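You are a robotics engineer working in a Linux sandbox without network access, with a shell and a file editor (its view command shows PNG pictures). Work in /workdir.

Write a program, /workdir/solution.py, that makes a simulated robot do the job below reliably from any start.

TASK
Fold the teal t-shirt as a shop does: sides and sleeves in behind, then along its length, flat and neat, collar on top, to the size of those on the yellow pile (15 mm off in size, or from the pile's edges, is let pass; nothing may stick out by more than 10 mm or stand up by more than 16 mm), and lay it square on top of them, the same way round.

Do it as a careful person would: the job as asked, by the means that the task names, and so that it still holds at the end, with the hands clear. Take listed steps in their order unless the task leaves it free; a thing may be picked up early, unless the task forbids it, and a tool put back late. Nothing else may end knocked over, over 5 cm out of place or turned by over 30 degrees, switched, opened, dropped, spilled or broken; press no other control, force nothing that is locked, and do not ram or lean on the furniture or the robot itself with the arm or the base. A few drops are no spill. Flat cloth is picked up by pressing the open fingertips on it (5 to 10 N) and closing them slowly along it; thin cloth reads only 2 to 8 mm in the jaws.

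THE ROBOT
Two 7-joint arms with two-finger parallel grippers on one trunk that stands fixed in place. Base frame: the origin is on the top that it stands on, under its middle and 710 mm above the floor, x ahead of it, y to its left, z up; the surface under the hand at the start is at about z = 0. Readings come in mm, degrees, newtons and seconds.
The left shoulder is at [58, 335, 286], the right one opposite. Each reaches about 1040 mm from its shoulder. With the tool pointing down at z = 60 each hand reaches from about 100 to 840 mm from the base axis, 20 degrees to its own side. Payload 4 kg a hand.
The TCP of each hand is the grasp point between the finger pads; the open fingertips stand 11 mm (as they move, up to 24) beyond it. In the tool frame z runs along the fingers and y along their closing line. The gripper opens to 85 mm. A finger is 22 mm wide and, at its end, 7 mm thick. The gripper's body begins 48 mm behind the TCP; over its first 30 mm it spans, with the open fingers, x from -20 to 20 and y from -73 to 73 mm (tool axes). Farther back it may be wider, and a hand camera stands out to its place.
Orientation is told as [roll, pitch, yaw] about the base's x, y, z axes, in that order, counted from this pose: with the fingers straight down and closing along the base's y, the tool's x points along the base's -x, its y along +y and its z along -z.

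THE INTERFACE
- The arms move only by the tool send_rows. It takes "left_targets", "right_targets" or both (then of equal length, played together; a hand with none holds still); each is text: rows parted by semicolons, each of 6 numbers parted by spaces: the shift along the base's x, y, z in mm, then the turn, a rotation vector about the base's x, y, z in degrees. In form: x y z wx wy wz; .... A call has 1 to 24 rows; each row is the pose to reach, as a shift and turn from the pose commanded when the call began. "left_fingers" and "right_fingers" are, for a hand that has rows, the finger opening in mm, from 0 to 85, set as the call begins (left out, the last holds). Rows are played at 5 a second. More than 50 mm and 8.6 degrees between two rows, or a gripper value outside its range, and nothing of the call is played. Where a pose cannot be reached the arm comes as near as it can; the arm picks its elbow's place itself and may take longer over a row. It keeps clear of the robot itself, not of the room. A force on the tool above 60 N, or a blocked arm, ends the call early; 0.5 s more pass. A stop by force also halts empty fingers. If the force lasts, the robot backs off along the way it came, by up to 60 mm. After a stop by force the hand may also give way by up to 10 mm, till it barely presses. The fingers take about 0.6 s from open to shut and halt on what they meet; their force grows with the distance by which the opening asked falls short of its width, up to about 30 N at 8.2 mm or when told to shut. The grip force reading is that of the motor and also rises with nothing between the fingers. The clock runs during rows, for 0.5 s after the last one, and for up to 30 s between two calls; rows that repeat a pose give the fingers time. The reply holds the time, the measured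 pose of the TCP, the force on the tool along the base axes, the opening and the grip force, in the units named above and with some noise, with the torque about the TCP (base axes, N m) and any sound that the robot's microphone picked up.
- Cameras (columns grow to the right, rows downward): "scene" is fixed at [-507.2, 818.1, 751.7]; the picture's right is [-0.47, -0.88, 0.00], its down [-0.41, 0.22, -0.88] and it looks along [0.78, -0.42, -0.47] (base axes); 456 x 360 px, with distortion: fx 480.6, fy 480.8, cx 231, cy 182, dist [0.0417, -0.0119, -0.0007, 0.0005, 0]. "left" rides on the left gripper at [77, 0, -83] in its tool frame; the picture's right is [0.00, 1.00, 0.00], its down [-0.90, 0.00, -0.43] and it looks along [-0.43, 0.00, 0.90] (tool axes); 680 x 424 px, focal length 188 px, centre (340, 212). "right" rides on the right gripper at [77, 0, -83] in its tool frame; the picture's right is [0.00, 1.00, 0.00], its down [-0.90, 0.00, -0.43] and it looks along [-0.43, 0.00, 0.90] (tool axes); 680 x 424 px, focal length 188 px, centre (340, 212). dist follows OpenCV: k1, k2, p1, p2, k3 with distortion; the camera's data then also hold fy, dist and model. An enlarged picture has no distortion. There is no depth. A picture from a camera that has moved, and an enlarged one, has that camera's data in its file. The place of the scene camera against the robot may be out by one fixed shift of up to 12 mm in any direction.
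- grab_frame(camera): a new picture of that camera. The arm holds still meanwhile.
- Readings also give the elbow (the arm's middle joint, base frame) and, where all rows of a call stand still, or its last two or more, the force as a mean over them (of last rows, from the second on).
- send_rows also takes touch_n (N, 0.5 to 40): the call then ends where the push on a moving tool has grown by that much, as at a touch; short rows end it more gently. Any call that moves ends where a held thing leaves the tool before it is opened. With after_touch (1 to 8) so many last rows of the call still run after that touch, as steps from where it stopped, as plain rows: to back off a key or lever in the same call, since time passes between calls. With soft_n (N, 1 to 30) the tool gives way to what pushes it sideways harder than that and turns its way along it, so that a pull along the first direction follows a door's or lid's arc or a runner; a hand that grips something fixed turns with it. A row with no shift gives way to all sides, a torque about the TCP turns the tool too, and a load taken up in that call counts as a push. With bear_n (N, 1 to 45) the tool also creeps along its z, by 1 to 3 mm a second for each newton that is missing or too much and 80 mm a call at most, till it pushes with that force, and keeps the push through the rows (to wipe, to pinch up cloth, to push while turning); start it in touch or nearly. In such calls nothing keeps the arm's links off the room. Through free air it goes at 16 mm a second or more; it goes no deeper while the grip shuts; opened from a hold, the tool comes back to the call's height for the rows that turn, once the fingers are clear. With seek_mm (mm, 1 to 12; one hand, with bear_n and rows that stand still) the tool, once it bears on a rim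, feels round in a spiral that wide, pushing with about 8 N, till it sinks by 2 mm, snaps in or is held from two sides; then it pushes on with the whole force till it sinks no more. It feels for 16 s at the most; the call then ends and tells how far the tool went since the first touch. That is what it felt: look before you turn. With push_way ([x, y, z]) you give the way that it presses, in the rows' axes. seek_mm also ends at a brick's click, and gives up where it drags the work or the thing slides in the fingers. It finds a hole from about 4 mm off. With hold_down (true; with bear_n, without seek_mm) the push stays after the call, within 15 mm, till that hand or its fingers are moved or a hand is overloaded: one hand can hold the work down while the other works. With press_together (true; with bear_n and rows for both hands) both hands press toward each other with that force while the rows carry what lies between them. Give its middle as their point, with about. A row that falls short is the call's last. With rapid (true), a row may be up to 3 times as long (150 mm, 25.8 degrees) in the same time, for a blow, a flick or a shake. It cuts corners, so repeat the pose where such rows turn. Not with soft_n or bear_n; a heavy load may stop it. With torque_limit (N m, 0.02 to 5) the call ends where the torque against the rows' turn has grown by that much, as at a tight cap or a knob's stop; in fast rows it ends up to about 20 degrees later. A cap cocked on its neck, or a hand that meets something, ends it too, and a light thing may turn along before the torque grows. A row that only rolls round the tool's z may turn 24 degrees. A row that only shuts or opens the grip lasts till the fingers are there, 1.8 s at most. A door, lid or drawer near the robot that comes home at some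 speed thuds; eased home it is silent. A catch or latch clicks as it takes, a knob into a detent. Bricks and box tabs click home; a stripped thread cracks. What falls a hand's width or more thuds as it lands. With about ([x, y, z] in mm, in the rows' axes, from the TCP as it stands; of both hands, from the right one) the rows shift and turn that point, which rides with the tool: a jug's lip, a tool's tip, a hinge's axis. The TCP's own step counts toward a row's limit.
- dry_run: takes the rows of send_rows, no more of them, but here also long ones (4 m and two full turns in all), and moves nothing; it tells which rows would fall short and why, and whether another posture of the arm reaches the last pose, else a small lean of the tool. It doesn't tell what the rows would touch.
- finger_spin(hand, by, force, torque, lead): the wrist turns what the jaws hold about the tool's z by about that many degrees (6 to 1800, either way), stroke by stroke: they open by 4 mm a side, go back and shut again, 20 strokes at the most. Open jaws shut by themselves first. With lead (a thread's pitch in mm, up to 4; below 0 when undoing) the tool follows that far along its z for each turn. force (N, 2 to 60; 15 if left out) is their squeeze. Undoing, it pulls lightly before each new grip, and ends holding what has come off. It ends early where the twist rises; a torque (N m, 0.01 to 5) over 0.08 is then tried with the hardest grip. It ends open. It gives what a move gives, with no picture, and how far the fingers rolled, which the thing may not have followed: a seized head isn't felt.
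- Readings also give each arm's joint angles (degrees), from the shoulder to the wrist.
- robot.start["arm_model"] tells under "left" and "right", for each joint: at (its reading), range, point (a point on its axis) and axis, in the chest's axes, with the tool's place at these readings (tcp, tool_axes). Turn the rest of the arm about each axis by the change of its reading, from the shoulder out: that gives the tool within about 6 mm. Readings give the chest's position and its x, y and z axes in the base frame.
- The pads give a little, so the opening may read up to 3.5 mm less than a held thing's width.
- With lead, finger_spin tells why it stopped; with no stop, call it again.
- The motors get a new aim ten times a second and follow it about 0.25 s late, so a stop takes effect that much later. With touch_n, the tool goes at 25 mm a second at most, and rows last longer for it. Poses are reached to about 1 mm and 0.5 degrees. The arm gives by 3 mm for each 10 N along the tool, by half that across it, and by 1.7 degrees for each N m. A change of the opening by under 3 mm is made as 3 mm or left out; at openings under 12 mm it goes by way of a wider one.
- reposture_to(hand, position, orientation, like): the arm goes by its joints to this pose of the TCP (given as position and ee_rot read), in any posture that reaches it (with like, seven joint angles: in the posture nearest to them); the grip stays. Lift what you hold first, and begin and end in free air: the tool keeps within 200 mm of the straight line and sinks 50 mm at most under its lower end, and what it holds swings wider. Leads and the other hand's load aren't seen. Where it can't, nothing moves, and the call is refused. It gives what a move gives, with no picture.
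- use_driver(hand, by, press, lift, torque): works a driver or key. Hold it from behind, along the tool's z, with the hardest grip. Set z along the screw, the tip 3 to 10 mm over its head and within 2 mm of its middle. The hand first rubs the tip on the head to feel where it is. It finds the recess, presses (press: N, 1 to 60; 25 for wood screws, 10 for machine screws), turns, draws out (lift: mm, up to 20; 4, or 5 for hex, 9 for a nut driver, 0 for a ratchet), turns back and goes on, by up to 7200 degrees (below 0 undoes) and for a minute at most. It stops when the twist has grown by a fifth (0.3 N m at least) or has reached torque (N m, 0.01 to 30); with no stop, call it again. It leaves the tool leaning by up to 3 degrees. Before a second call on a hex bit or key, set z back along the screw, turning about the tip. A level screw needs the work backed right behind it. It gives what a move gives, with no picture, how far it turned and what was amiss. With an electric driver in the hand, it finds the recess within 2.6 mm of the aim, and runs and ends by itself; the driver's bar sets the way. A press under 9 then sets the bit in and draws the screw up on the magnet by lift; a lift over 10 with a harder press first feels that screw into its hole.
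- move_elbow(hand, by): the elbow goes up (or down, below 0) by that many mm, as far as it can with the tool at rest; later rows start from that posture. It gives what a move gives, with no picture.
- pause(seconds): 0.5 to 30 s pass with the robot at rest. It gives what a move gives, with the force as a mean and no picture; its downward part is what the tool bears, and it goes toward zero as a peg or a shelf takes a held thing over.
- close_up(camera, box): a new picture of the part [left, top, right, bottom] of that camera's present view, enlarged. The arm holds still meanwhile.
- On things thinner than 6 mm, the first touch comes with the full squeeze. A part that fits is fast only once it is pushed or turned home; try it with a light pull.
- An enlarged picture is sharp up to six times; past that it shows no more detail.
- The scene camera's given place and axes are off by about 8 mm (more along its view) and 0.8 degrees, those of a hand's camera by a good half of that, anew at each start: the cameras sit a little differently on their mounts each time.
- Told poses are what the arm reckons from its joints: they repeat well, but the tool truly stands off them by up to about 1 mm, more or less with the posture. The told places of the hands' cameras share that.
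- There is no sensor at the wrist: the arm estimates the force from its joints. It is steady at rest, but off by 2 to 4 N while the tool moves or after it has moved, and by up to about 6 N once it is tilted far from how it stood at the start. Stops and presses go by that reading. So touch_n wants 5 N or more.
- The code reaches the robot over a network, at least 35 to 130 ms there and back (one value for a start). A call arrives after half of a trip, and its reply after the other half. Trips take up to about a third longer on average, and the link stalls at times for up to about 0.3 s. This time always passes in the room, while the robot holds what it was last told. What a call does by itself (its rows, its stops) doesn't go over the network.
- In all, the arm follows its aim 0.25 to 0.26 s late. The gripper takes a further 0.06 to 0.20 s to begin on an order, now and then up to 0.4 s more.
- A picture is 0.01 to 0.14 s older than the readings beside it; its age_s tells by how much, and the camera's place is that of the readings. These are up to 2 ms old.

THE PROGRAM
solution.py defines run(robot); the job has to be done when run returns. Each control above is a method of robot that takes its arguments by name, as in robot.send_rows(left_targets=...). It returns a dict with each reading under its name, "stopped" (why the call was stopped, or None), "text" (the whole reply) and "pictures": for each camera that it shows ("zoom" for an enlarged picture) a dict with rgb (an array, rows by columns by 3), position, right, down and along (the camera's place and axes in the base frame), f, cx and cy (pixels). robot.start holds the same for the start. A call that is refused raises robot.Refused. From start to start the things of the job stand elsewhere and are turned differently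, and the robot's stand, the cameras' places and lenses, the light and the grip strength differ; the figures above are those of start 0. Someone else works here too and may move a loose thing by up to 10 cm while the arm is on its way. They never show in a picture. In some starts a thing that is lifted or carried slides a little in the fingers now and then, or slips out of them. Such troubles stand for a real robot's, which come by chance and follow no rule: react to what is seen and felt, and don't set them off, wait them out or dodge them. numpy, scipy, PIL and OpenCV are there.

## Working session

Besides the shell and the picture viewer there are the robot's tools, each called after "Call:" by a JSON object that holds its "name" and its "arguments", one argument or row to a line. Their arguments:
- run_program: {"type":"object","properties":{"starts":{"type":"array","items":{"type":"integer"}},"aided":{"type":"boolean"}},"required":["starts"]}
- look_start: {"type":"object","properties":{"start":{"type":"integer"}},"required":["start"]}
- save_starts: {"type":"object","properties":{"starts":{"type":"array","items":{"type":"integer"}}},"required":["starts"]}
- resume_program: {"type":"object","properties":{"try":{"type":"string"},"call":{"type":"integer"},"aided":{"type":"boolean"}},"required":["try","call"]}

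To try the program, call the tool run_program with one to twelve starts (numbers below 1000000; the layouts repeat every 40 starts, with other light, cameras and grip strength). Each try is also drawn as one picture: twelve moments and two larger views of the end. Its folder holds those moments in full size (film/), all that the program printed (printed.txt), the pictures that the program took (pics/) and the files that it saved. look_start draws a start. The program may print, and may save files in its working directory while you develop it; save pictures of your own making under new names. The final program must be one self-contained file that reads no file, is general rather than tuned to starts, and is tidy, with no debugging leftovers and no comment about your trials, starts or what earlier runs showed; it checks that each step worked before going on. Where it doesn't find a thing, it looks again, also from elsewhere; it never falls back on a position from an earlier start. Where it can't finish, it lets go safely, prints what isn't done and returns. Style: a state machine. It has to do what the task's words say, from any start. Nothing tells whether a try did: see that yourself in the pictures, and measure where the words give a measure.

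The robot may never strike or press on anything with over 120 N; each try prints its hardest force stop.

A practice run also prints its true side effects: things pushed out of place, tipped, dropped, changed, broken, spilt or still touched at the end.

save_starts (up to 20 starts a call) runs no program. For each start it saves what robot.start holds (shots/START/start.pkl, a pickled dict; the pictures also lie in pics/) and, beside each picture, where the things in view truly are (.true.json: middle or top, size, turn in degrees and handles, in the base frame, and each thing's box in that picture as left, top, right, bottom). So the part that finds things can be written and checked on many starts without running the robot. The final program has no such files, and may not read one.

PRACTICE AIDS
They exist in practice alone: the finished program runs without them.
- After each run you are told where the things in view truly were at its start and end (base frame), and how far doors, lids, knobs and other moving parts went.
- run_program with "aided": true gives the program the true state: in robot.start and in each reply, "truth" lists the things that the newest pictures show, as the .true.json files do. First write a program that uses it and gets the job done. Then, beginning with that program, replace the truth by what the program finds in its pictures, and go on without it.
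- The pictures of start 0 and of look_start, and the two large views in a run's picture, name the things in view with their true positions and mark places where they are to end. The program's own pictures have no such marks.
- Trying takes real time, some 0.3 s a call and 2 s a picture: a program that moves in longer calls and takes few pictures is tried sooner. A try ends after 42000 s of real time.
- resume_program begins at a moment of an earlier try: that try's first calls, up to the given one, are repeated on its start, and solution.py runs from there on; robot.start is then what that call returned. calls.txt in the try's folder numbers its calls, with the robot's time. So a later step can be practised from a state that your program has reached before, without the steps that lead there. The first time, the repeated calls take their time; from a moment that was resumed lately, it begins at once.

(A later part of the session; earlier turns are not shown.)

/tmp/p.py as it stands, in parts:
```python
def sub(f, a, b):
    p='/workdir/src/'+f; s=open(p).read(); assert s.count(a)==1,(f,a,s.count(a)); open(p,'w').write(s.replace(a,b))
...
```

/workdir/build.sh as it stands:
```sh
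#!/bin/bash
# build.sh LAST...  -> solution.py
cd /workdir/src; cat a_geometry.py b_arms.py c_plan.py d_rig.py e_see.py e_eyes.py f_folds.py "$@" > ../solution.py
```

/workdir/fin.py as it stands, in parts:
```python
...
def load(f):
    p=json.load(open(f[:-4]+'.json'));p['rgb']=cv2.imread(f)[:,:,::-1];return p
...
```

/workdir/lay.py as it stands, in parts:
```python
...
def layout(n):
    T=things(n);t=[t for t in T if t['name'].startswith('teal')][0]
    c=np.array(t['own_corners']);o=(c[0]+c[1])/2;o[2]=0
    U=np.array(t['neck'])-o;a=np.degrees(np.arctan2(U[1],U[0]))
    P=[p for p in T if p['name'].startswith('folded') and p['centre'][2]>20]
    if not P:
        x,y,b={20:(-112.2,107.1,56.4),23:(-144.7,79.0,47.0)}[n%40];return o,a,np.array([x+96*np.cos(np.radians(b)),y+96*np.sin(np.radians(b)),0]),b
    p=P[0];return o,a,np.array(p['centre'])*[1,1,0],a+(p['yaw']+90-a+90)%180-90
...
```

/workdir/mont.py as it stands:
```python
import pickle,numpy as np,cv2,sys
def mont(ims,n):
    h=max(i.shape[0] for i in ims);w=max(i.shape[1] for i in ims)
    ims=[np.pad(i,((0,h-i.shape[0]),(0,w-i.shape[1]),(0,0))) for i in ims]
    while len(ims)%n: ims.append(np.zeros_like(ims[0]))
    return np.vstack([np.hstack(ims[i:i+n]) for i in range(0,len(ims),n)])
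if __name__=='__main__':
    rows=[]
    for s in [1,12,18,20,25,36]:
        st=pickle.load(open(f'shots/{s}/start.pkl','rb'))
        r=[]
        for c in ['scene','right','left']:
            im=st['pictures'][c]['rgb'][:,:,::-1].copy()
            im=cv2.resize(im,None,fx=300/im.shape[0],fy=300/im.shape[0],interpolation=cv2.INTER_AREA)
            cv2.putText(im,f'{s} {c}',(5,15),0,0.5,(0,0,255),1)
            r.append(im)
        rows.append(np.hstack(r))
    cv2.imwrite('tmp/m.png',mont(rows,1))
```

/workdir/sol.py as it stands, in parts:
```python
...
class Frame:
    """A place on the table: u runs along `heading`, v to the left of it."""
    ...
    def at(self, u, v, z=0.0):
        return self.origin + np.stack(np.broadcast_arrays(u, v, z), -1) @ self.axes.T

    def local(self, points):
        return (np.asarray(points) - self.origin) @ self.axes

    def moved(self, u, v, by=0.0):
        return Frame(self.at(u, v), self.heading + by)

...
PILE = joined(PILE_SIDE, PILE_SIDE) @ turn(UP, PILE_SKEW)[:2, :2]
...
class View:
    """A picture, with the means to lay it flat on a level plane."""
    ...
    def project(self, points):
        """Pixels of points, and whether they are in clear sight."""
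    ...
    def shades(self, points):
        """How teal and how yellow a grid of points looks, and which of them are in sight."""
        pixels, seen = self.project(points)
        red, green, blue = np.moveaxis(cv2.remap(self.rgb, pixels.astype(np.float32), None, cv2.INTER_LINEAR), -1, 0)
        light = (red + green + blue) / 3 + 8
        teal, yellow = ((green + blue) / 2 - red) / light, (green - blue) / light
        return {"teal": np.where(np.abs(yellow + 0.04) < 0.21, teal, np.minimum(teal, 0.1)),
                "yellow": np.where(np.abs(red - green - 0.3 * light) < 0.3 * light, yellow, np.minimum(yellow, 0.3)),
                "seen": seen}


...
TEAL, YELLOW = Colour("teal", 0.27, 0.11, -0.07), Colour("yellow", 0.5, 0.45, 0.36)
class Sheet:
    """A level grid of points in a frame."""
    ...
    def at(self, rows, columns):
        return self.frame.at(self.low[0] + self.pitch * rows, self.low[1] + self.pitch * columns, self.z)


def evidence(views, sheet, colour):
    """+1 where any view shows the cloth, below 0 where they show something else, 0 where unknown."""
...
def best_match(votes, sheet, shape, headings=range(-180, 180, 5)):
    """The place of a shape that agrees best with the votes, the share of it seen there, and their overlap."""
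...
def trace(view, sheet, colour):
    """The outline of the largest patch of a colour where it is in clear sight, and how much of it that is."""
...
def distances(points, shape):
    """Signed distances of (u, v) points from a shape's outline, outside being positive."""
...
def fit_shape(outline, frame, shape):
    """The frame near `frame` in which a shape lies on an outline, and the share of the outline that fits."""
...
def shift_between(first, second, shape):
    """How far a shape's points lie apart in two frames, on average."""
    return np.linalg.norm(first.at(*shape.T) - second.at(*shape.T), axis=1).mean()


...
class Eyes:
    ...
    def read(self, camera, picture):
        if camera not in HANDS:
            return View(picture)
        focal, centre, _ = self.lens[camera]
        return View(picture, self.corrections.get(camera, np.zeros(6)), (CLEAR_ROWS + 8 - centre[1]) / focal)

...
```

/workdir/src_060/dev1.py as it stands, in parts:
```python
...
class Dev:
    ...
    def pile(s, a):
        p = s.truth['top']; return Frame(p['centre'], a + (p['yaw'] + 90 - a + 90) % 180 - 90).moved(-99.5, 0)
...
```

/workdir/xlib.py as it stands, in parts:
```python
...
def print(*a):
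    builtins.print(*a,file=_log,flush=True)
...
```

View /workdir/tmp/m1.png

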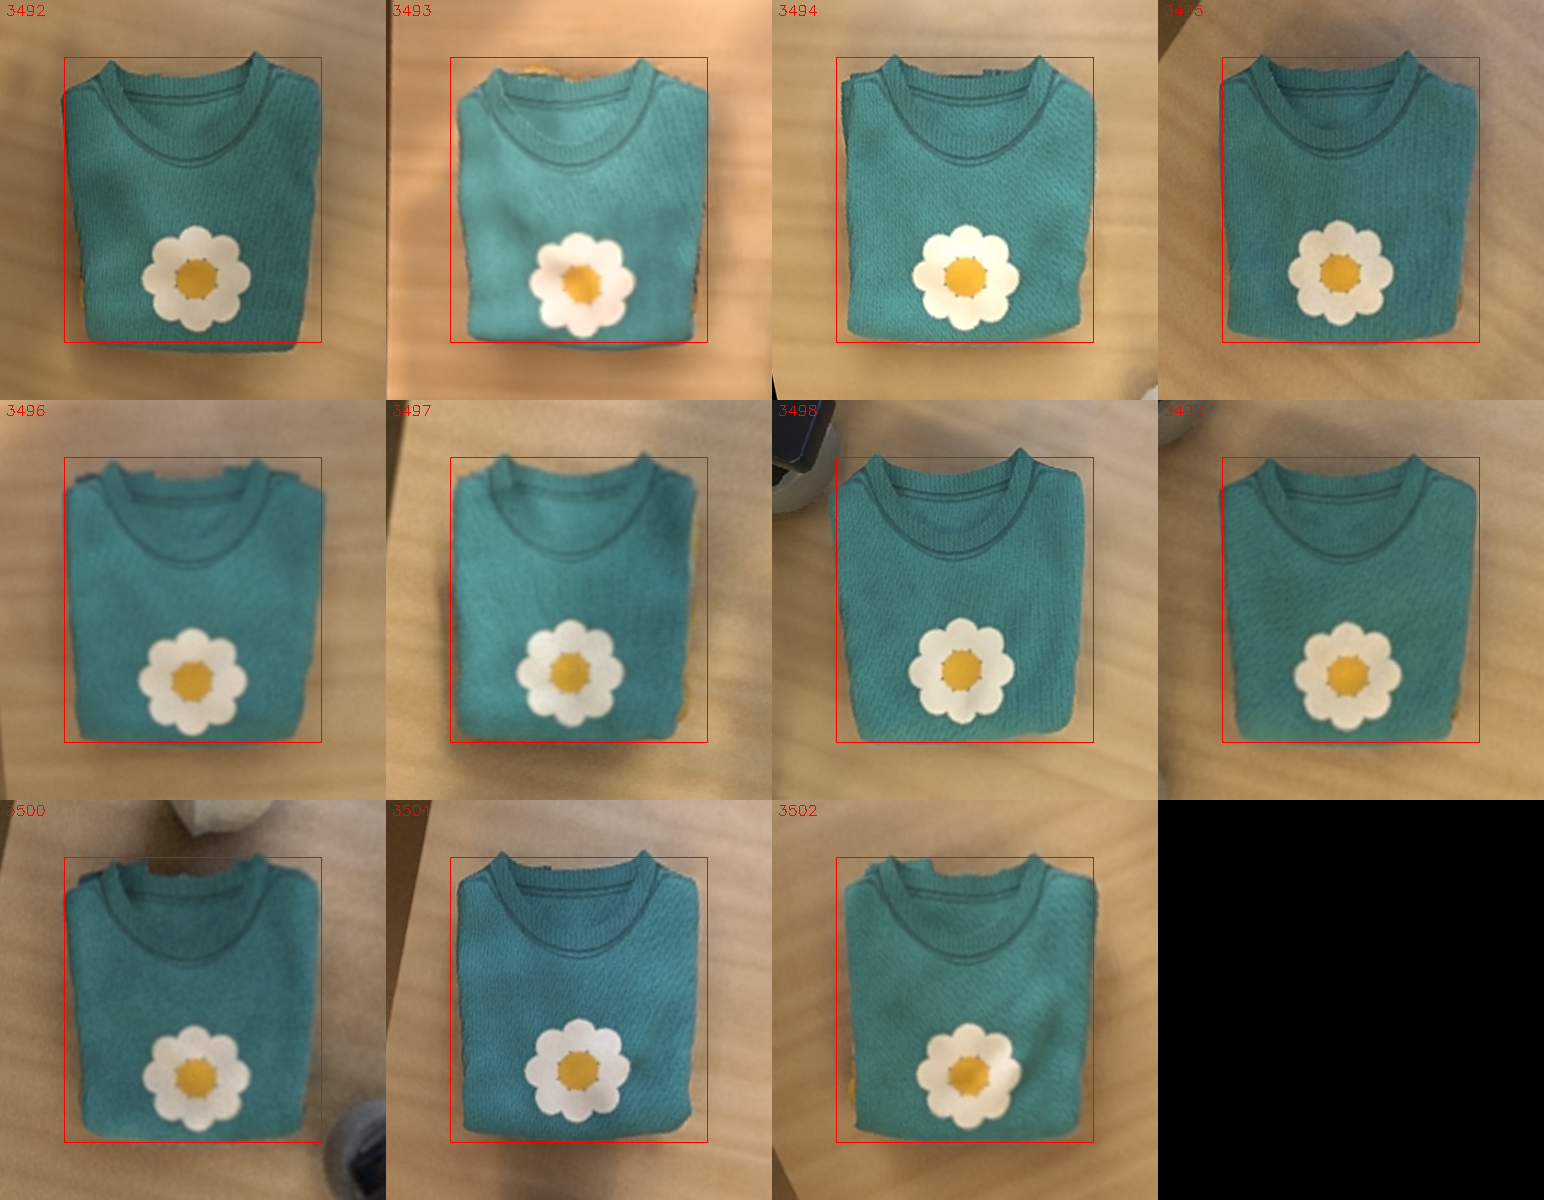

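View /workdir/tmp/m2.png

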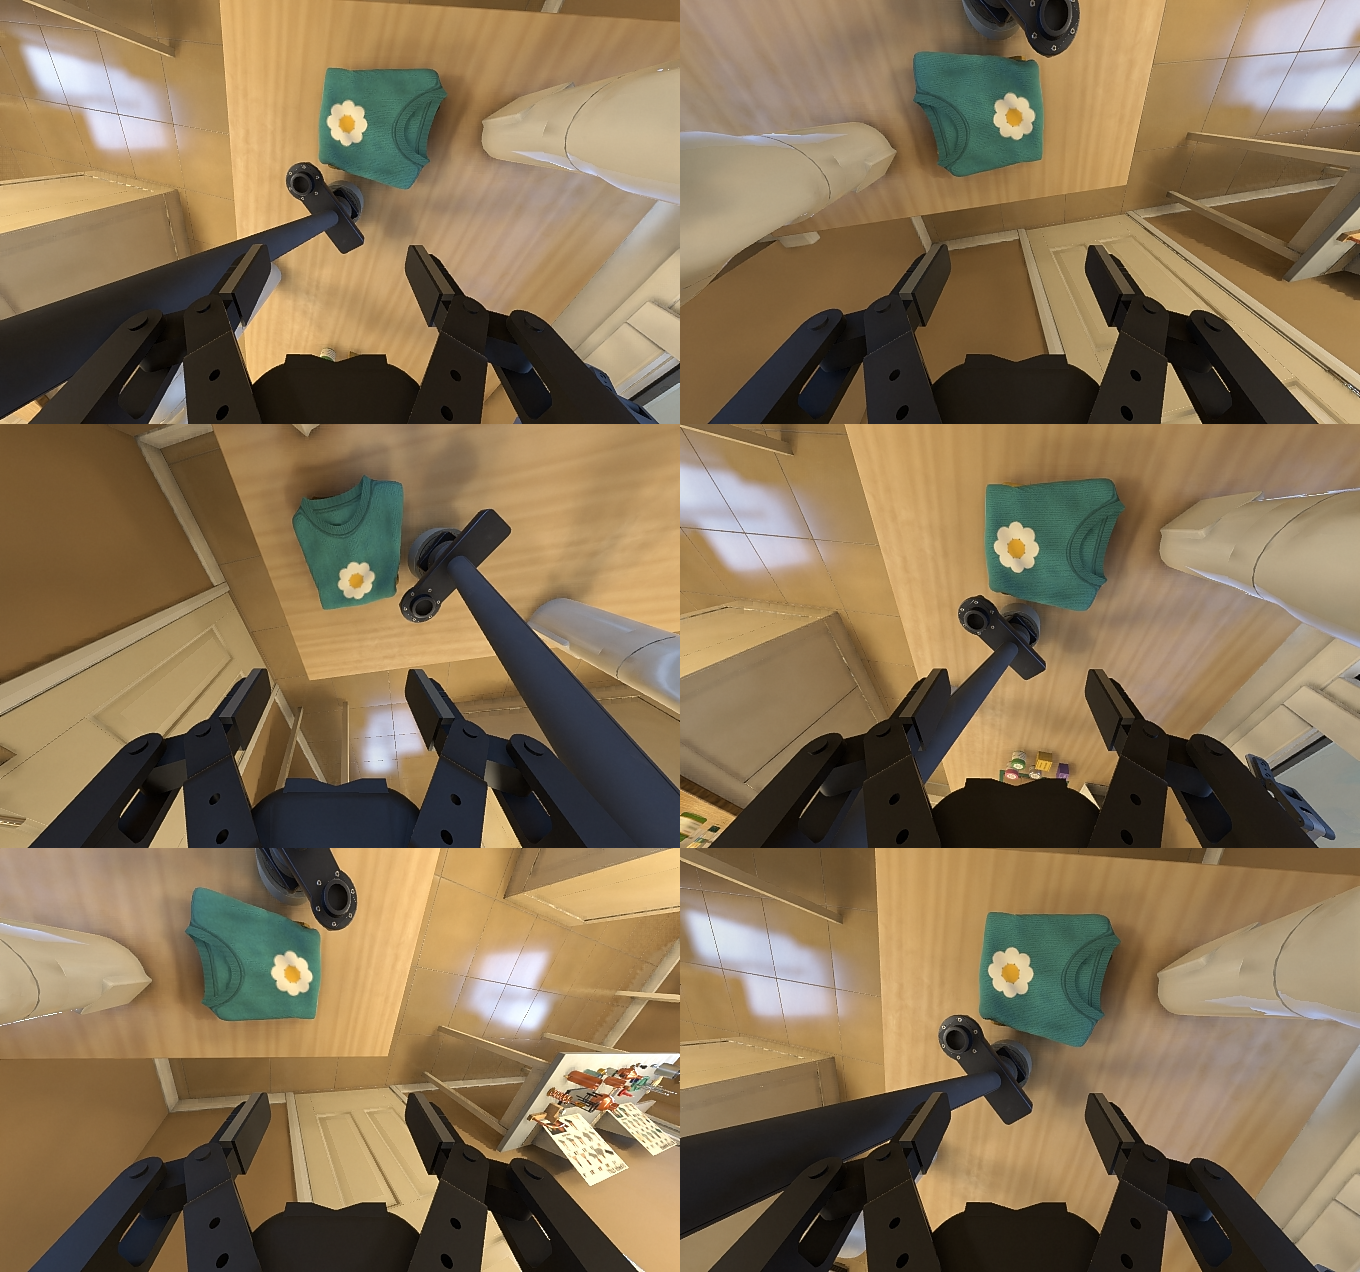

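```bash
cd /workdir; cat > dbg.py <<'EOF'
import glob,numpy as np,cv2,sol as S
from fin import load
from mont import mont
sl=(S.CLEAR_ROWS+8-212)/188;pile=S.Frame((-81,149),48);ims=[]
for f in sorted(glob.glob('runs/060_start3503/pics/*.png'))[-24:][:8]:
    v=S.View(load(f),clear_slope=sl);sh=S.Sheet(pile,(-150,-150),(150,150),54,1)
    out,seen=S.trace(v,sh,S.TEAL);s=v.shades(sh.points);px,_=v.project(sh.points)
    rgb=cv2.remap(v.rgb,px.astype('f4'),None,cv2.INTER_LINEAR);r,g,b=np.moveaxis(rgb,-1,0);L=(r+g+b)/3+8;t=((g+b)/2-r)/L;y=(g-b)/L
    m=t>0.27
    print(f[-13:],'seen %.2f'%seen,len(out),'cloth teal',np.percentile(t[m],[5,50,95]).round(2),'yellow',np.percentile(y[m],[5,50,95]).round(2),'table teal',np.percentile(t[t<0],[5,50,95]).round(2))
    im=np.clip(rgb,0,255).astype('u1')[:,:,::-1].copy();im2=im.copy();im2[s['teal']>S.TEAL.edge]=(255,255,255);im2[s['teal']<S.TEAL.bare]=(0,0,120)
    for p in pile.local(out): im[int(p[0]+150),int(p[1]+150)]=(0,0,255)
    ims+= [im,im2]
cv2.imwrite('tmp/m.png',mont(ims[:8],4))
EOF
python dbg.py
```

```text
114_right.png seen 0.49 177 cloth teal [0.31 0.36 0.41] yellow [0.05 0.15 0.19] table teal [-0.5  -0.43 -0.08]
117_right.png seen 0.54 185 cloth teal [0.31 0.36 0.42] yellow [0.05 0.15 0.19] table teal [-0.51 -0.45 -0.09]
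119_right.png seen 0.49 169 cloth teal [0.3  0.36 0.42] yellow [0.05 0.15 0.19] table teal [-0.5  -0.43 -0.08]
121_right.png seen 0.57 187 cloth teal [0.31 0.36 0.41] yellow [0.05 0.15 0.19] table teal [-0.5  -0.41 -0.09]
124_right.png seen 0.50 183 cloth teal [0.3  0.35 0.41] yellow [0.05 0.15 0.19] table teal [-0.5  -0.44 -0.07]
126_right.png seen 0.57 203 cloth teal [0.31 0.36 0.42] yellow [0.05 0.15 0.19] table teal [-0.51 -0.43 -0.09]
128_right.png seen 0.54 183 cloth teal [0.31 0.36 0.42] yellow [0.05 0.15 0.18] table teal [-0.5  -0.43 -0.08]
131_right.png seen 0.56 192 cloth teal [0.3  0.36 0.42] yellow [0.05 0.15 0.19] table teal [-0.52 -0.45 -0.08]
```

View /workdir/tmp/m.png

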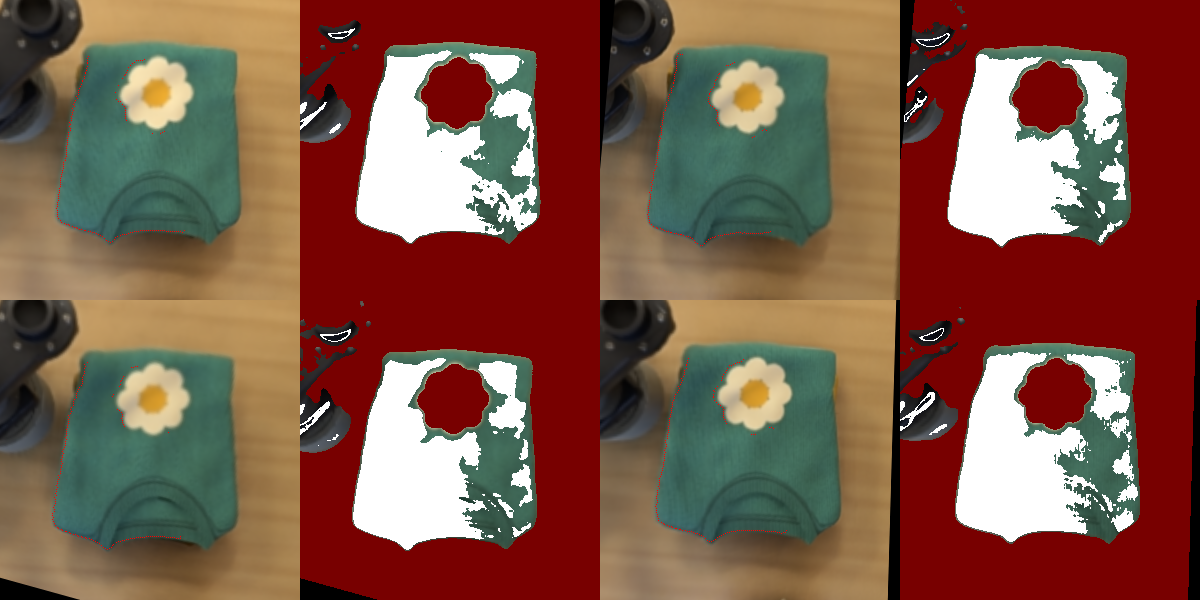

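```bash
cd /workdir; cat > dbg2.py <<'EOF'
import glob,json,numpy as np,cv2
from scipy import ndimage
def idx(im):
    r,g,b=np.moveaxis(cv2.GaussianBlur(im[:,:,::-1].astype('f4'),(0,0),.7),-1,0);L=(r+g+b)/3+8;return ((g+b)/2-r)/L,(g-b)/L
R=[]
for d in sorted(glob.glob('runs/0[3-6]*')):
    fs=sorted(glob.glob(d+'/pics/*.png'))
    if len(fs)<8: continue
    for f in [x for x in fs if '000_scene' in x]+fs[3:4]+fs[-1:]:
        t,y=idx(cv2.imread(f));m=ndimage.binary_opening((t>.2)&(y>-.3),iterations=2)
        if 'scene' not in f: m[230:]=0
        l,n=ndimage.label(m)
        if not n: continue
        k=l==1+np.argmax(np.bincount(l.ravel())[1:])
        if k.sum()>2500: R.append((np.percentile(y[k],97),np.percentile(y[k],3),np.percentile(t[k],5),f))
R.sort();print(len(R));[print(np.round(r[:3],2),r[3]) for r in R[-8:]];A=np.array([r[:3] for r in R]);print(np.percentile(A,[0,2,50,98,100],axis=0).round(2))
J=[]
for f in glob.glob('shots/*/pics/000_*.true.json'):
    for th in json.load(open(f))['things']:
        if th['name'].startswith('green'):
            b=[v for k,v in th.items() if 'box' in k][0];t,y=idx(cv2.imread(f.replace('.true.json','.png')));s=np.s_[max(0,int(b[1])):int(b[3]),max(0,int(b[0])):int(b[2])];t,y=t[s],y[s]
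            if t.size>30: J.append([np.mean((t>.11)&(y<u)&(y>-.25)) for u in (.17,.25,.3,.35,9)]+[np.mean((t>.27)&(y<u)&(y>-.25)) for u in (.17,.3,9)])
print(len(J));print(np.mean(J,0).round(2),np.max(J,0).round(2))
EOF
time python dbg2.py
```

```text
144
[0.14 0.03 0.3 ] runs/052_start3472/pics/113_right.png
[0.14 0.03 0.32] runs/059_start3486/pics/133_left.png
[0.14 0.06 0.3 ] runs/059_start3490/pics/117_right.png
[0.14 0.   0.32] runs/052_start3462/pics/113_left.png
[0.15 0.09 0.36] runs/051_start3420/pics/003_right.png
[0.15 0.05 0.31] runs/051_start3417/pics/132_left.png
[0.17 0.1  0.31] runs/051_start3420/pics/125_left.png
[0.2  0.05 0.29] runs/060_start3503/pics/168_right.png
[[-0.02 -0.13  0.23]
 [-0.02 -0.1   0.28]
 [ 0.07  0.    0.36]
 [ 0.15  0.09  0.43]
 [ 0.2   0.1   0.45]]
Traceback (most recent call last):
  File "/workdir/dbg2.py", line 21, in <module>
    b=[v for k,v in th.items() if 'box' in k][0];t,y=idx(cv2.imread(f.replace('.true.json','.png')));s=np.s_[max(0,int(b[1])):int(b[3]),max(0,int(b[0])):int(b[2])];t,y=t[s],y[s]
      ~~~~~~~~~~~~~~~~~~~~~~~~~~~~~~~~~~~~~~~^^^
IndexError: list index out of range

real	0m2.693s
user	0m2.698s
sys	0m0.161s
```

```bash
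cd /workdir; cat > /tmp/p5.py <<'EOF'
exec(open('/tmp/p.py').read().split("sub('a_geometry")[0])
sub('e_see.py', 'np.abs(yellow + 0.04) < 0.21', 'np.abs(yellow - 0.02) < 0.27')
EOF
python /tmp/p5.py; cp sol.py sol_old.py; ./build.sh g_job.py; cp solution.py sol.py
cat > rg.py <<'EOF'
import glob,os,sys,numpy as np,sol as N,sol_old as O,lay
from fin import load
sl=(N.CLEAR_ROWS+8-212)/188
ds=sorted(glob.glob('runs/05[129]*')+glob.glob('runs/060*'))[int(sys.argv[1])::2];D=[]
for d in ds:
    n=int(d.split('start')[-1]);o,a,pc,b=lay.layout(n);true=N.Frame(o,a)
    fs=sorted(glob.glob(d+'/pics/*.png'));res=[]
    for S in (O,N):
        views=[S.View(load(f)) if 'scene' in f else S.View(load(f),clear_slope=sl) for f in fs[:3]]
        sh=S.Sheet(*S.TABLE,3,6);votes=S.evidence(views,sh,S.TEAL);fr,share,ov=S.best_match(votes,sh,S.SHIRT,range(int(a)-10,int(a)+11,5))
        r=[share,ov,S.shift_between(fr,true,S.SHIRT),(votes>0).sum()]
        v=S.View(load(fs[3]),clear_slope=sl);out,seen=S.trace(v,S.Sheet(true,(-130,-370),(530,370),3,1.5),S.TEAL);f2,sh2=S.fit_shape(out,true,S.SHIRT)
        r+=[seen,sh2,S.shift_between(f2,true,S.SHIRT),np.median(S.distances(f2.local(out),S.SHIRT))]
        v=S.View(load(fs[-1]),clear_slope=sl);pile=S.Frame(pc,b);out,seen=S.trace(v,S.Sheet(pile,(-200,-200),(200,200),54,1),S.TEAL);P=pile.local(out)
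        r+=[seen,*np.ptp(P[:,:2],axis=0)];res.append(r)
    res=np.array(res);dd=res[1]-res[0];D.append(dd)
    if (np.abs(dd)>[.02,.02,4,60,.03,.03,.7,.4,.03,1.5,1.5]).any(): print(n,res.round(2).tolist())
np.set_printoptions(suppress=True,linewidth=150);print(np.mean(D,0).round(2),np.min(D,0).round(2),np.max(D,0).round(2),sep='\n')
EOF
time (OMP_NUM_THREADS=1 python rg.py 0 > tmp/r0.txt 2>&1 & OMP_NUM_THREADS=1 python rg.py 1 > tmp/r1.txt 2>&1; wait); cat tmp/r0.txt tmp/r1.txt; python fin.py '060_start3503' | head -1 | cut -c1-130
```

```text
3420 [[0.94, 0.96, 2.87, 3455.0, 1.0, 1.0, 2.73, -1.91, 0.94, 197.0, 177.0], [0.94, 0.96, 2.87, 3455.0, 1.0, 1.0, 2.09, -1.39, 1.0, 198.0, 180.0]]
3426 [[0.99, 0.97, 4.06, 3699.0, 1.0, 0.83, 3.36, -2.41, 1.0, 195.0, 168.0], [0.99, 0.97, 4.06, 3699.0, 1.0, 0.89, 3.33, -2.44, 1.0, 195.0, 168.0]]
3490 [[0.93, 0.96, 2.69, 3404.0, 1.0, 0.96, 5.05, -2.57, 1.0, 197.0, 175.0], [0.93, 0.96, 2.69, 3404.0, 1.0, 0.99, 4.66, -3.01, 1.0, 198.0, 175.0]]
[ 0.    0.    0.    0.    0.    0.   -0.05  0.01  0.    0.21  0.17]
[ 0.    0.    0.    0.    0.    0.   -0.64 -0.44  0.    0.   -0.  ]
[0.   0.   0.   0.   0.01 0.05 0.02 0.52 0.06 1.   3.  ]
3503 [[0.99, 0.96, 14.95, 3729.0, 1.0, 1.0, 6.37, -1.31, 0.53, 189.0, 127.0], [0.99, 0.96, 14.95, 3729.0, 1.0, 1.0, 6.47, -1.16, 1.0, 198.0, 181.0]]
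[ 0.    0.    0.    0.    0.    0.   -0.02  0.01  0.02  0.5   2.37]
[ 0.    0.    0.    0.    0.    0.   -0.28 -0.08  0.   -0.   -0.  ]
[ 0.    0.    0.    0.    0.    0.02  0.1   0.21  0.47  9.   54.  ]
3503 views 2 crease +6 collar -6 right +8 left -4 | dlen +0 dwid +4 drift [ 1. -6.] widths [153. 165. 173. 184. 178.] | not been s
real	0m11.084s
user	0m20.496s
sys	0m1.143s
```

View /workdir/tmp/m.png

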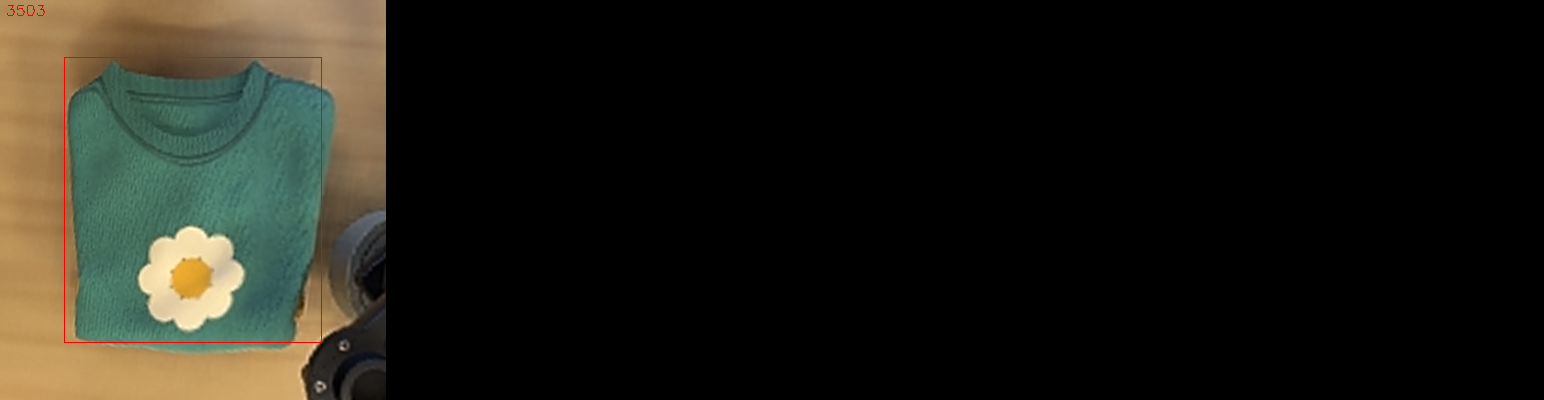

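```bash
cd /workdir; ls runs/060_start3495/pics | grep png | tr '\n' ' '; cat > dbg3.py <<'EOF'
import glob,os,numpy as np,cv2,sol as S,lay
from fin import load
from mont import mont
sl=(S.CLEAR_ROWS+8-212)/188
d='runs/060_start3495';o,a,pc,b=lay.layout(3495);pile=S.Frame(pc,b).moved(-96,0)
fs=sorted(f for f in glob.glob(d+'/pics/*.png') if not os.path.basename(f).startswith('000'));num=[int(os.path.basename(f)[:3]) for f in fs]
pairs=[i for i in range(len(fs)-1) if num[i+1]==num[i]+1 and 'left' in fs[i] and 'right' in fs[i+1]];i=pairs[2];ims=[];parts=[]
for f in fs[i-1:i+2]:
    v=S.View(load(f),clear_slope=sl);sh=S.Sheet(pile,S.PILE.min(0)-130,S.PILE.max(0)+130,30,2);P,_=S.trace(v,sh,S.YELLOW)
    P=P[np.linalg.norm(P-v.eye,axis=1)<2*(v.eye[2]-30)];parts.append(P);im=cv2.imread(f)
    for p in v.project(pile.at(*S.PILE.T,30))[0]: cv2.circle(im,tuple(map(int,p)),3,(255,0,0),-1)
    for p in v.project(P)[0]: cv2.circle(im,tuple(map(int,p)),1,(0,0,255),-1)
    ims.append(im);print(f,len(P),pile.local(v.eye).round(),np.mean(np.abs(S.distances(pile.local(P),S.PILE))>14) if len(P) else '')
out=np.vstack(parts[1:]);found,_=S.fit_shape(out,pile,S.PILE);print([np.mean(np.abs(S.distances(p.local(out),S.PILE))>14) for p in (pile,found)],S.shift_between(found,pile,S.PILE))
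cv2.imwrite('tmp/m.png',mont(ims,2))
EOF
python dbg3.py
```

```text
000_left.png 000_right.png 000_scene.png 003_left.png 006_left.png 009_left.png 015_left.png 016_right.png 032_left.png 037_left.png 038_right.png 053_left.png 055_left.png 058_left.png 059_right.png 064_left.png 067_left.png 076_left.png 081_left.png 082_right.png 090_left.png 091_right.png 128_left.png 136_left.png runs/060_start3495/pics/055_left.png 155 [ 97.   9. 395.] 0.0
runs/060_start3495/pics/058_left.png 58 [ 93. 232. 194.] 0.6379310344827587
runs/060_start3495/pics/059_right.png 0 [-168. -281.  246.] 
[np.float64(0.6379310344827587), np.float64(0.1724137931034483)] 25.02284516067554
```

View /workdir/tmp/m.png

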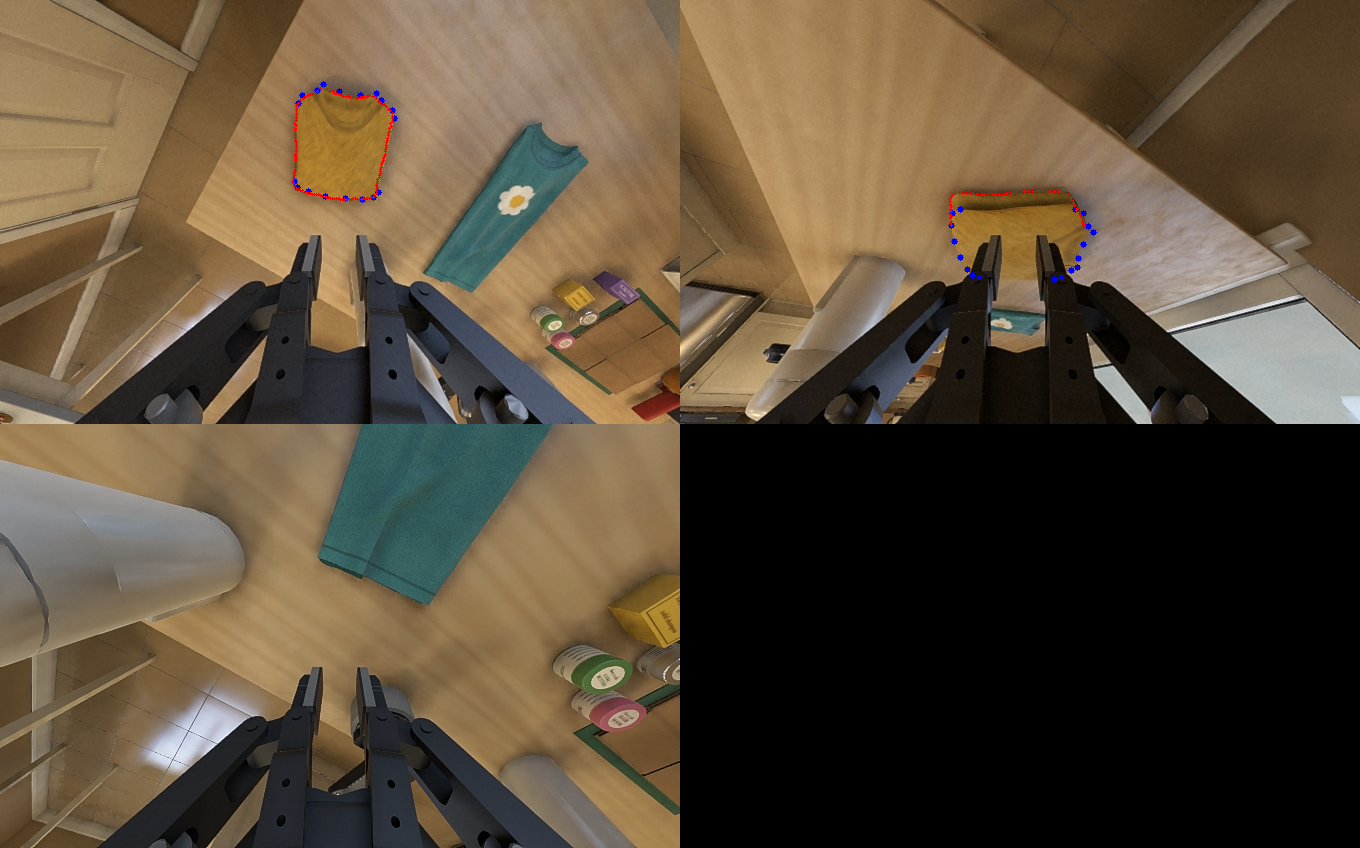

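```bash
cd /workdir; ./build.sh g_job.py; cp solution.py sol.py; awk 'length>120' solution.py; diff solution.py tmp/solution_060.py; rm -rf src_061; cp -r src src_061; cp solution.py tmp/solution_061.py; grep -nE "open\(|pickle|log\(|truth|imwrite" solution.py
```

```text
583c583
<         return {"teal": np.where(np.abs(yellow - 0.02) < 0.27, teal, np.minimum(teal, 0.1)),
---
>         return {"teal": np.where(np.abs(yellow + 0.04) < 0.21, teal, np.minimum(teal, 0.1)),
```

Call:
{"name": "run_program", "arguments": {
  "starts": [3504,3505,3506,3507,3508,3509,3510,3511,3512,3513,3514,3515]
}}

```text
start 3504: the program ran to its end; ended at 296 s after 107 calls; force stops 0; side effects: none; picture: runs/061_start3504/film.png
truly, at the start (base frame, mm): teal t-shirt middle [380.0, 290.0, 2.0], its own corners (two of the hem, then the upper outer ends) [[165.0, 426.0, 2.0], [186.0, 126.0, 3.0], [497.0, 67.0, 3.0], [465.0, 527.0, 3.0]], the middle of its top edge [560.0, 303.0, 2.0], 100% lying open; folded yellow t-shirt middle [420.0, 664.0, 30.0], turned -92.0 degrees; folded yellow t-shirt middle [414.0, 669.0, 10.0], turned -95.0 degrees; yellow shampoo bar box middle [330.0, -93.0, 15.0], turned -93.0 degrees; green curl butter jar middle [240.0, -100.0, 21.0], turned -97.0 degrees; purple scalp oil box middle [410.0, -160.0, 17.0], turned -88.0 degrees; silver edge balm tin middle [310.0, -185.0, 14.0], turned -81.0 degrees; pink hair mask jar middle [220.0, -185.0, 21.0], turned -86.0 degrees
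truly, at the end (base frame, mm): teal t-shirt middle [409.0, 660.0, 52.0], its own corners (two of the hem, then the upper outer ends) [[504.0, 688.0, 54.0], [501.0, 643.0, 50.0], [468.0, 694.0, 51.0], [442.0, 612.0, 62.0]], the middle of its top edge [502.0, 661.0, 47.0], 27% lying open; window handle middle [799.0, 356.0, 367.0], turned to 0.0 degrees (shut 0.0, open 90.0); folded yellow t-shirt middle [417.0, 657.0, 30.0], turned -88.0 degrees; folded yellow t-shirt middle [411.0, 659.0, 10.0], turned -90.0 degrees
truly, parts that move: window handle turns from 0 (shut) to 90 (open) degrees: 0 at the start, 0 to 0 on the way, 0 at the end
The teal shirt lies folded on the yellow pile, within 6 mm of its outline.

start 3505: the program ran to its end; ended at 207 s after 93 calls; force stops 0; side effects: none; picture: runs/061_start3505/film.png
truly, at the start (base frame, mm): teal t-shirt middle [516.0, 64.0, 2.0], its own corners (two of the hem, then the upper outer ends) [[371.0, -145.0, 2.0], [672.0, -137.0, 3.0], [743.0, 171.0, 3.0], [283.0, 158.0, 3.0]], the middle of its top edge [511.0, 244.0, 2.0], 100% lying open; folded yellow t-shirt middle [184.0, -56.0, 30.0], turned 11.0 degrees; folded yellow t-shirt middle [177.0, -63.0, 10.0], turned 8.0 degrees
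truly, at the end (base frame, mm): teal t-shirt middle [182.0, -64.0, 52.0], its own corners (two of the hem, then the upper outer ends) [[127.0, 24.0, 53.0], [180.0, 38.0, 54.0], [121.0, -46.0, 50.0], [230.0, -24.0, 55.0]], the middle of its top edge [163.0, 28.0, 54.0], 26% lying open; folded yellow t-shirt middle [184.0, -56.0, 30.0], turned 11.0 degrees; folded yellow t-shirt middle [177.0, -63.0, 10.0], turned 8.0 degrees
truly, parts that move: window handle turns from 0 (shut) to 90 (open) degrees: 0 at the start, 0 to 0 on the way, 0 at the end
The teal shirt lies folded on the yellow pile, within 7 mm of its outline.

start 3506: the simulator could not run this start; take another

start 3507: the simulator could not run this start; take another

start 3508: the simulator could not run this start; take another

start 3509: the simulator could not run this start; take another

start 3510: the simulator could not run this start; take another

start 3511: the program ran to its end; ended at 338 s after 110 calls; force stops 0; side effects: none; picture: runs/061_start3511/film.png
truly, at the start (base frame, mm): teal t-shirt middle [338.0, 252.0, 2.0], its own corners (two of the hem, then the upper outer ends) [[130.0, 399.0, 2.0], [136.0, 98.0, 2.0], [443.0, 24.0, 3.0], [434.0, 484.0, 3.0]], the middle of its top edge [518.0, 255.0, 2.0], 100% lying open; yellow shampoo bar box middle [330.0, -93.0, 15.0], turned -93.0 degrees; green curl butter jar middle [240.0, -100.0, 21.0], turned -97.0 degrees; purple scalp oil box middle [410.0, -160.0, 17.0], turned -88.0 degrees; silver edge balm tin middle [310.0, -185.0, 14.0], turned -81.0 degrees; pink hair mask jar middle [220.0, -185.0, 21.0], turned -86.0 degrees; folded yellow t-shirt middle [166.0, 595.0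, 30.0], turned -61.0 degrees; folded yellow t-shirt middle [157.0, 596.0, 10.0], turned -64.0 degrees
truly, at the end (base frame, mm): teal t-shirt middle [157.0, 584.0, 52.0], its own corners (two of the hem, then the upper outer ends) [[223.0, 658.0, 55.0], [244.0, 623.0, 52.0], [179.0, 636.0, 50.0], [210.0, 556.0, 54.0]], the middle of its top edge [232.0, 641.0, 56.0], 28% lying open; folded yellow t-shirt middle [167.0, 586.0, 30.0], turned -56.0 degrees; folded yellow t-shirt middle [161.0, 579.0, 10.0], turned -60.0 degrees
truly, parts that move: window handle turns from 0 (shut) to 90 (open) degrees: 0 at the start, 0 to 0 on the way, 0 at the end; brown carton left bottom flap turns from 90 (shut) to 0 (open) degrees: 0 at the start, 0 to 0 on the way, 0 at the end; brown carton left top flap turns from 90 (shut) to 0 (open) degrees: 0 at the start, 0 to 0 on the way, 0 at the end; brown carton left wall turns from 90 (shut) to 0 (open) degrees: 2 at the start, 2 to 2 on the way, 2 at the end
The teal shirt lies folded on the yellow pile, within 5 mm of its outline.

start 3512: the program ran to its end; ended at 272 s after 127 calls; force stops 0; side effects: none; picture: runs/061_start3512/film.png
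truly, at the start (base frame, mm): teal t-shirt middle [512.0, 59.0, 2.0], its own corners (two of the hem, then the upper outer ends) [[362.0, -147.0, 2.0], [663.0, -146.0, 2.0], [742.0, 160.0, 3.0], [281.0, 159.0, 3.0]], the middle of its top edge [511.0, 239.0, 2.0], 100% lying open; window handle middle [394.0, 499.0, 367.0], turned to 0.0 degrees (shut 0.0, open 90.0); folded yellow t-shirt middle [197.0, -102.0, 30.0], turned -12.0 degrees; folded yellow t-shirt middle [191.0, -109.0, 10.0], turned -14.0 degrees
truly, at the end (base frame, mm): teal t-shirt middle [194.0, -111.0, 51.0], its own corners (two of the hem, then the upper outer ends) [[183.0, -10.0, 49.0], [235.0, -24.0, 50.0], [174.0, -50.0, 52.0], [245.0, -88.0, 54.0]], the middle of its top edge [203.0, -18.0, 50.0], 27% lying open; folded yellow t-shirt middle [197.0, -102.0, 30.0], turned -12.0 degrees; folded yellow t-shirt middle [191.0, -109.0, 10.0], turned -14.0 degrees
truly, parts that move: window handle turns from 0 (shut) to 90 (open) degrees: 0 at the start, 0 to 0 on the way, 0 at the end
The teal shirt lies folded on the yellow pile, within 7 mm of its outline.

start 3513: the program ran to its end; ended at 333 s after 109 calls; force stops 0; side effects: none; picture: runs/061_start3513/film.png
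truly, at the start (base frame, mm): teal t-shirt middle [408.0, 294.0, 2.0], its own corners (two of the hem, then the upper outer ends) [[202.0, 443.0, 2.0], [204.0, 142.0, 2.0], [511.0, 65.0, 3.0], [507.0, 525.0, 3.0]], the middle of its top edge [588.0, 295.0, 2.0], 100% lying open; yellow shampoo bar box middle [330.0, -43.0, 15.0], turned -93.0 degrees; purple scalp oil box middle [410.0, -110.0, 17.0], turned -88.0 degrees; green curl butter jar middle [240.0, -50.0, 21.0], turned -97.0 degrees; silver edge balm tin middle [310.0, -135.0, 14.0], turned -81.0 degrees; pink hair mask jar middle [220.0, -135.0, 21.0], turned -86.0 degrees; brown carton left top flap middle [395.0, -290.0, 10.0], turned to 0.0 degrees (shut 90.0, open 0.0); brown carton left wall middle [310.0, -290.0, 10.0], turned to 2.0 degrees (shut 90.0, open 0.0); folded yellow t-shirt middle [175.0, 650.0, 30.0], turned -67.0 degrees; brown carton left bottom flap middle [225.0, -290.0, 10.0], turned to 0.0 degrees (shut 90.0, open 0.0); brown carton front top flap middle [399.0, -320.0, 4.0], turned to 0.0 degrees (shut 90.0, open 0.0); brown carton middle [310.0, -320.0, 4.0], turned -90.0 degrees; folded yellow t-shirt middle [167.0, 656.0, 10.0], turned -69.0 degrees; brown carton front bottom flap middle [221.0, -320.0, 4.0], turned to 0.0 degrees (shut 90.0, open 0.0)
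truly, at the end (base frame, mm): teal t-shirt middle [158.0, 642.0, 52.0], its own corners (two of the hem, then the upper outer ends) [[232.0, 706.0, 53.0], [248.0, 684.0, 53.0], [167.0, 698.0, 50.0], [208.0, 601.0, 52.0]], the middle of its top edge [240.0, 688.0, 58.0], 26% lying open; folded yellow t-shirt middle [172.0, 644.0, 30.0], turned -61.0 degrees; folded yellow t-shirt middle [169.0, 644.0, 10.0], turned -67.0 degrees
truly, parts that move: brown carton left top flap turns from 90 (shut) to 0 (open) degrees: 0 at the start, 0 to 0 on the way, 0 at the end; brown carton left wall turns from 90 (shut) to 0 (open) degrees: 2 at the start, 2 to 2 on the way, 2 at the end; brown carton left bottom flap turns from 90 (shut) to 0 (open) degrees: 0 at the start, 0 to 0 on the way, 0 at the end; brown carton front top flap turns from 90 (shut) to 0 (open) degrees: 0 at the start, 0 to 0 on the way, 0 at the end; brown carton front bottom flap turns from 90 (shut) to 0 (open) degrees: 0 at the start, 0 to 0 on the way, 0 at the end; window handle turns from 0 (shut) to 90 (open) degrees: 0 at the start, 0 to 0 on the way, 0 at the end
The teal shirt lies folded on the yellow pile, within 7 mm of its outline.

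start 3514: the simulator could not run this start; take another

start 3515: the simulator could not run this start; take another
```

```bash
cd /workdir; cmp solution.py tmp/solution_061.py && echo clean; for d in runs/061*; do echo $d $(ls $d | tr '\n' ' ') pics $(ls $d/pics 2>/dev/null | wc -l) last $(ls -t --time-style=+%H:%M -l $d/pics 2>/dev/null | sed -n 2p | awk '{print $6,$7}'); done; free -m | head -2; uptime; sed -i 's/^ENDS={/ENDS={3504:(417,657,-88),3511:(167,586,-56),3513:(172,644,-61),/' fin.py; python fin.py '061_start350[45]' '061_start351[123]' | head -5 | cut -c1-120
```

```text
clean
runs/061_start3504 calls.txt film film.png pics printed.txt solution.py pics 44 last 00:00 000_left.json
runs/061_start3505 calls.txt film film.png pics printed.txt solution.py pics 36 last 00:00 000_left.json
runs/061_start3506 pics printed.txt solution.py pics 30 last 00:00 000_left.json
runs/061_start3507 pics printed.txt solution.py pics 30 last 00:00 000_left.json
runs/061_start3508 pics printed.txt solution.py pics 30 last 00:00 000_left.json
runs/061_start3509 pics printed.txt solution.py pics 30 last 00:00 000_left.json
runs/061_start3510 pics printed.txt solution.py pics 30 last 00:00 000_left.json
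runs/061_start3511 calls.txt film film.png pics printed.txt solution.py pics 44 last 00:00 000_left.json
runs/061_start3512 calls.txt film film.png pics printed.txt solution.py pics 38 last 00:00 000_left.json
runs/061_start3513 calls.txt film film.png pics printed.txt solution.py pics 44 last 00:00 000_left.json
runs/061_start3514 pics printed.txt solution.py pics 30 last 00:00 000_left.json
runs/061_start3515 pics printed.txt solution.py pics 30 last 00:00 000_left.json
               total        used        free      shared  buff/cache   available
Mem:            3984         304        3756          13          96        3680
 01:09:31 up  9:57,  0 users,  load average: 0.00, 0.01, 0.00
3504 views 3 crease +3 collar +0 right +1 left -4 | dlen +3 dwid -3 drift [ 4. -2.] widths [154. 161. 169. 176. 175.] | 
3505 views 2 crease -0 collar +6 right -9 left +3 | dlen +5 dwid -6 drift [1. 6.] widths [156. 159. 164. 169. 171.] | il
3511 views 2 crease +4 collar -3 right +2 left +5 | dlen +0 dwid +7 drift [6. 1.] widths [164. 166. 178. 186. 177.] | il
3512 views 2 crease +4 collar -2 right +6 left +0 | dlen +2 dwid +6 drift [ 1. -3.] widths [155. 165. 176. 184. 178.] | 
3513 views 2 crease +6 collar -6 right -5 left -3 | dlen -0 dwid -8 drift [4. 1.] widths [155. 159. 168. 172. 164.] | il
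```

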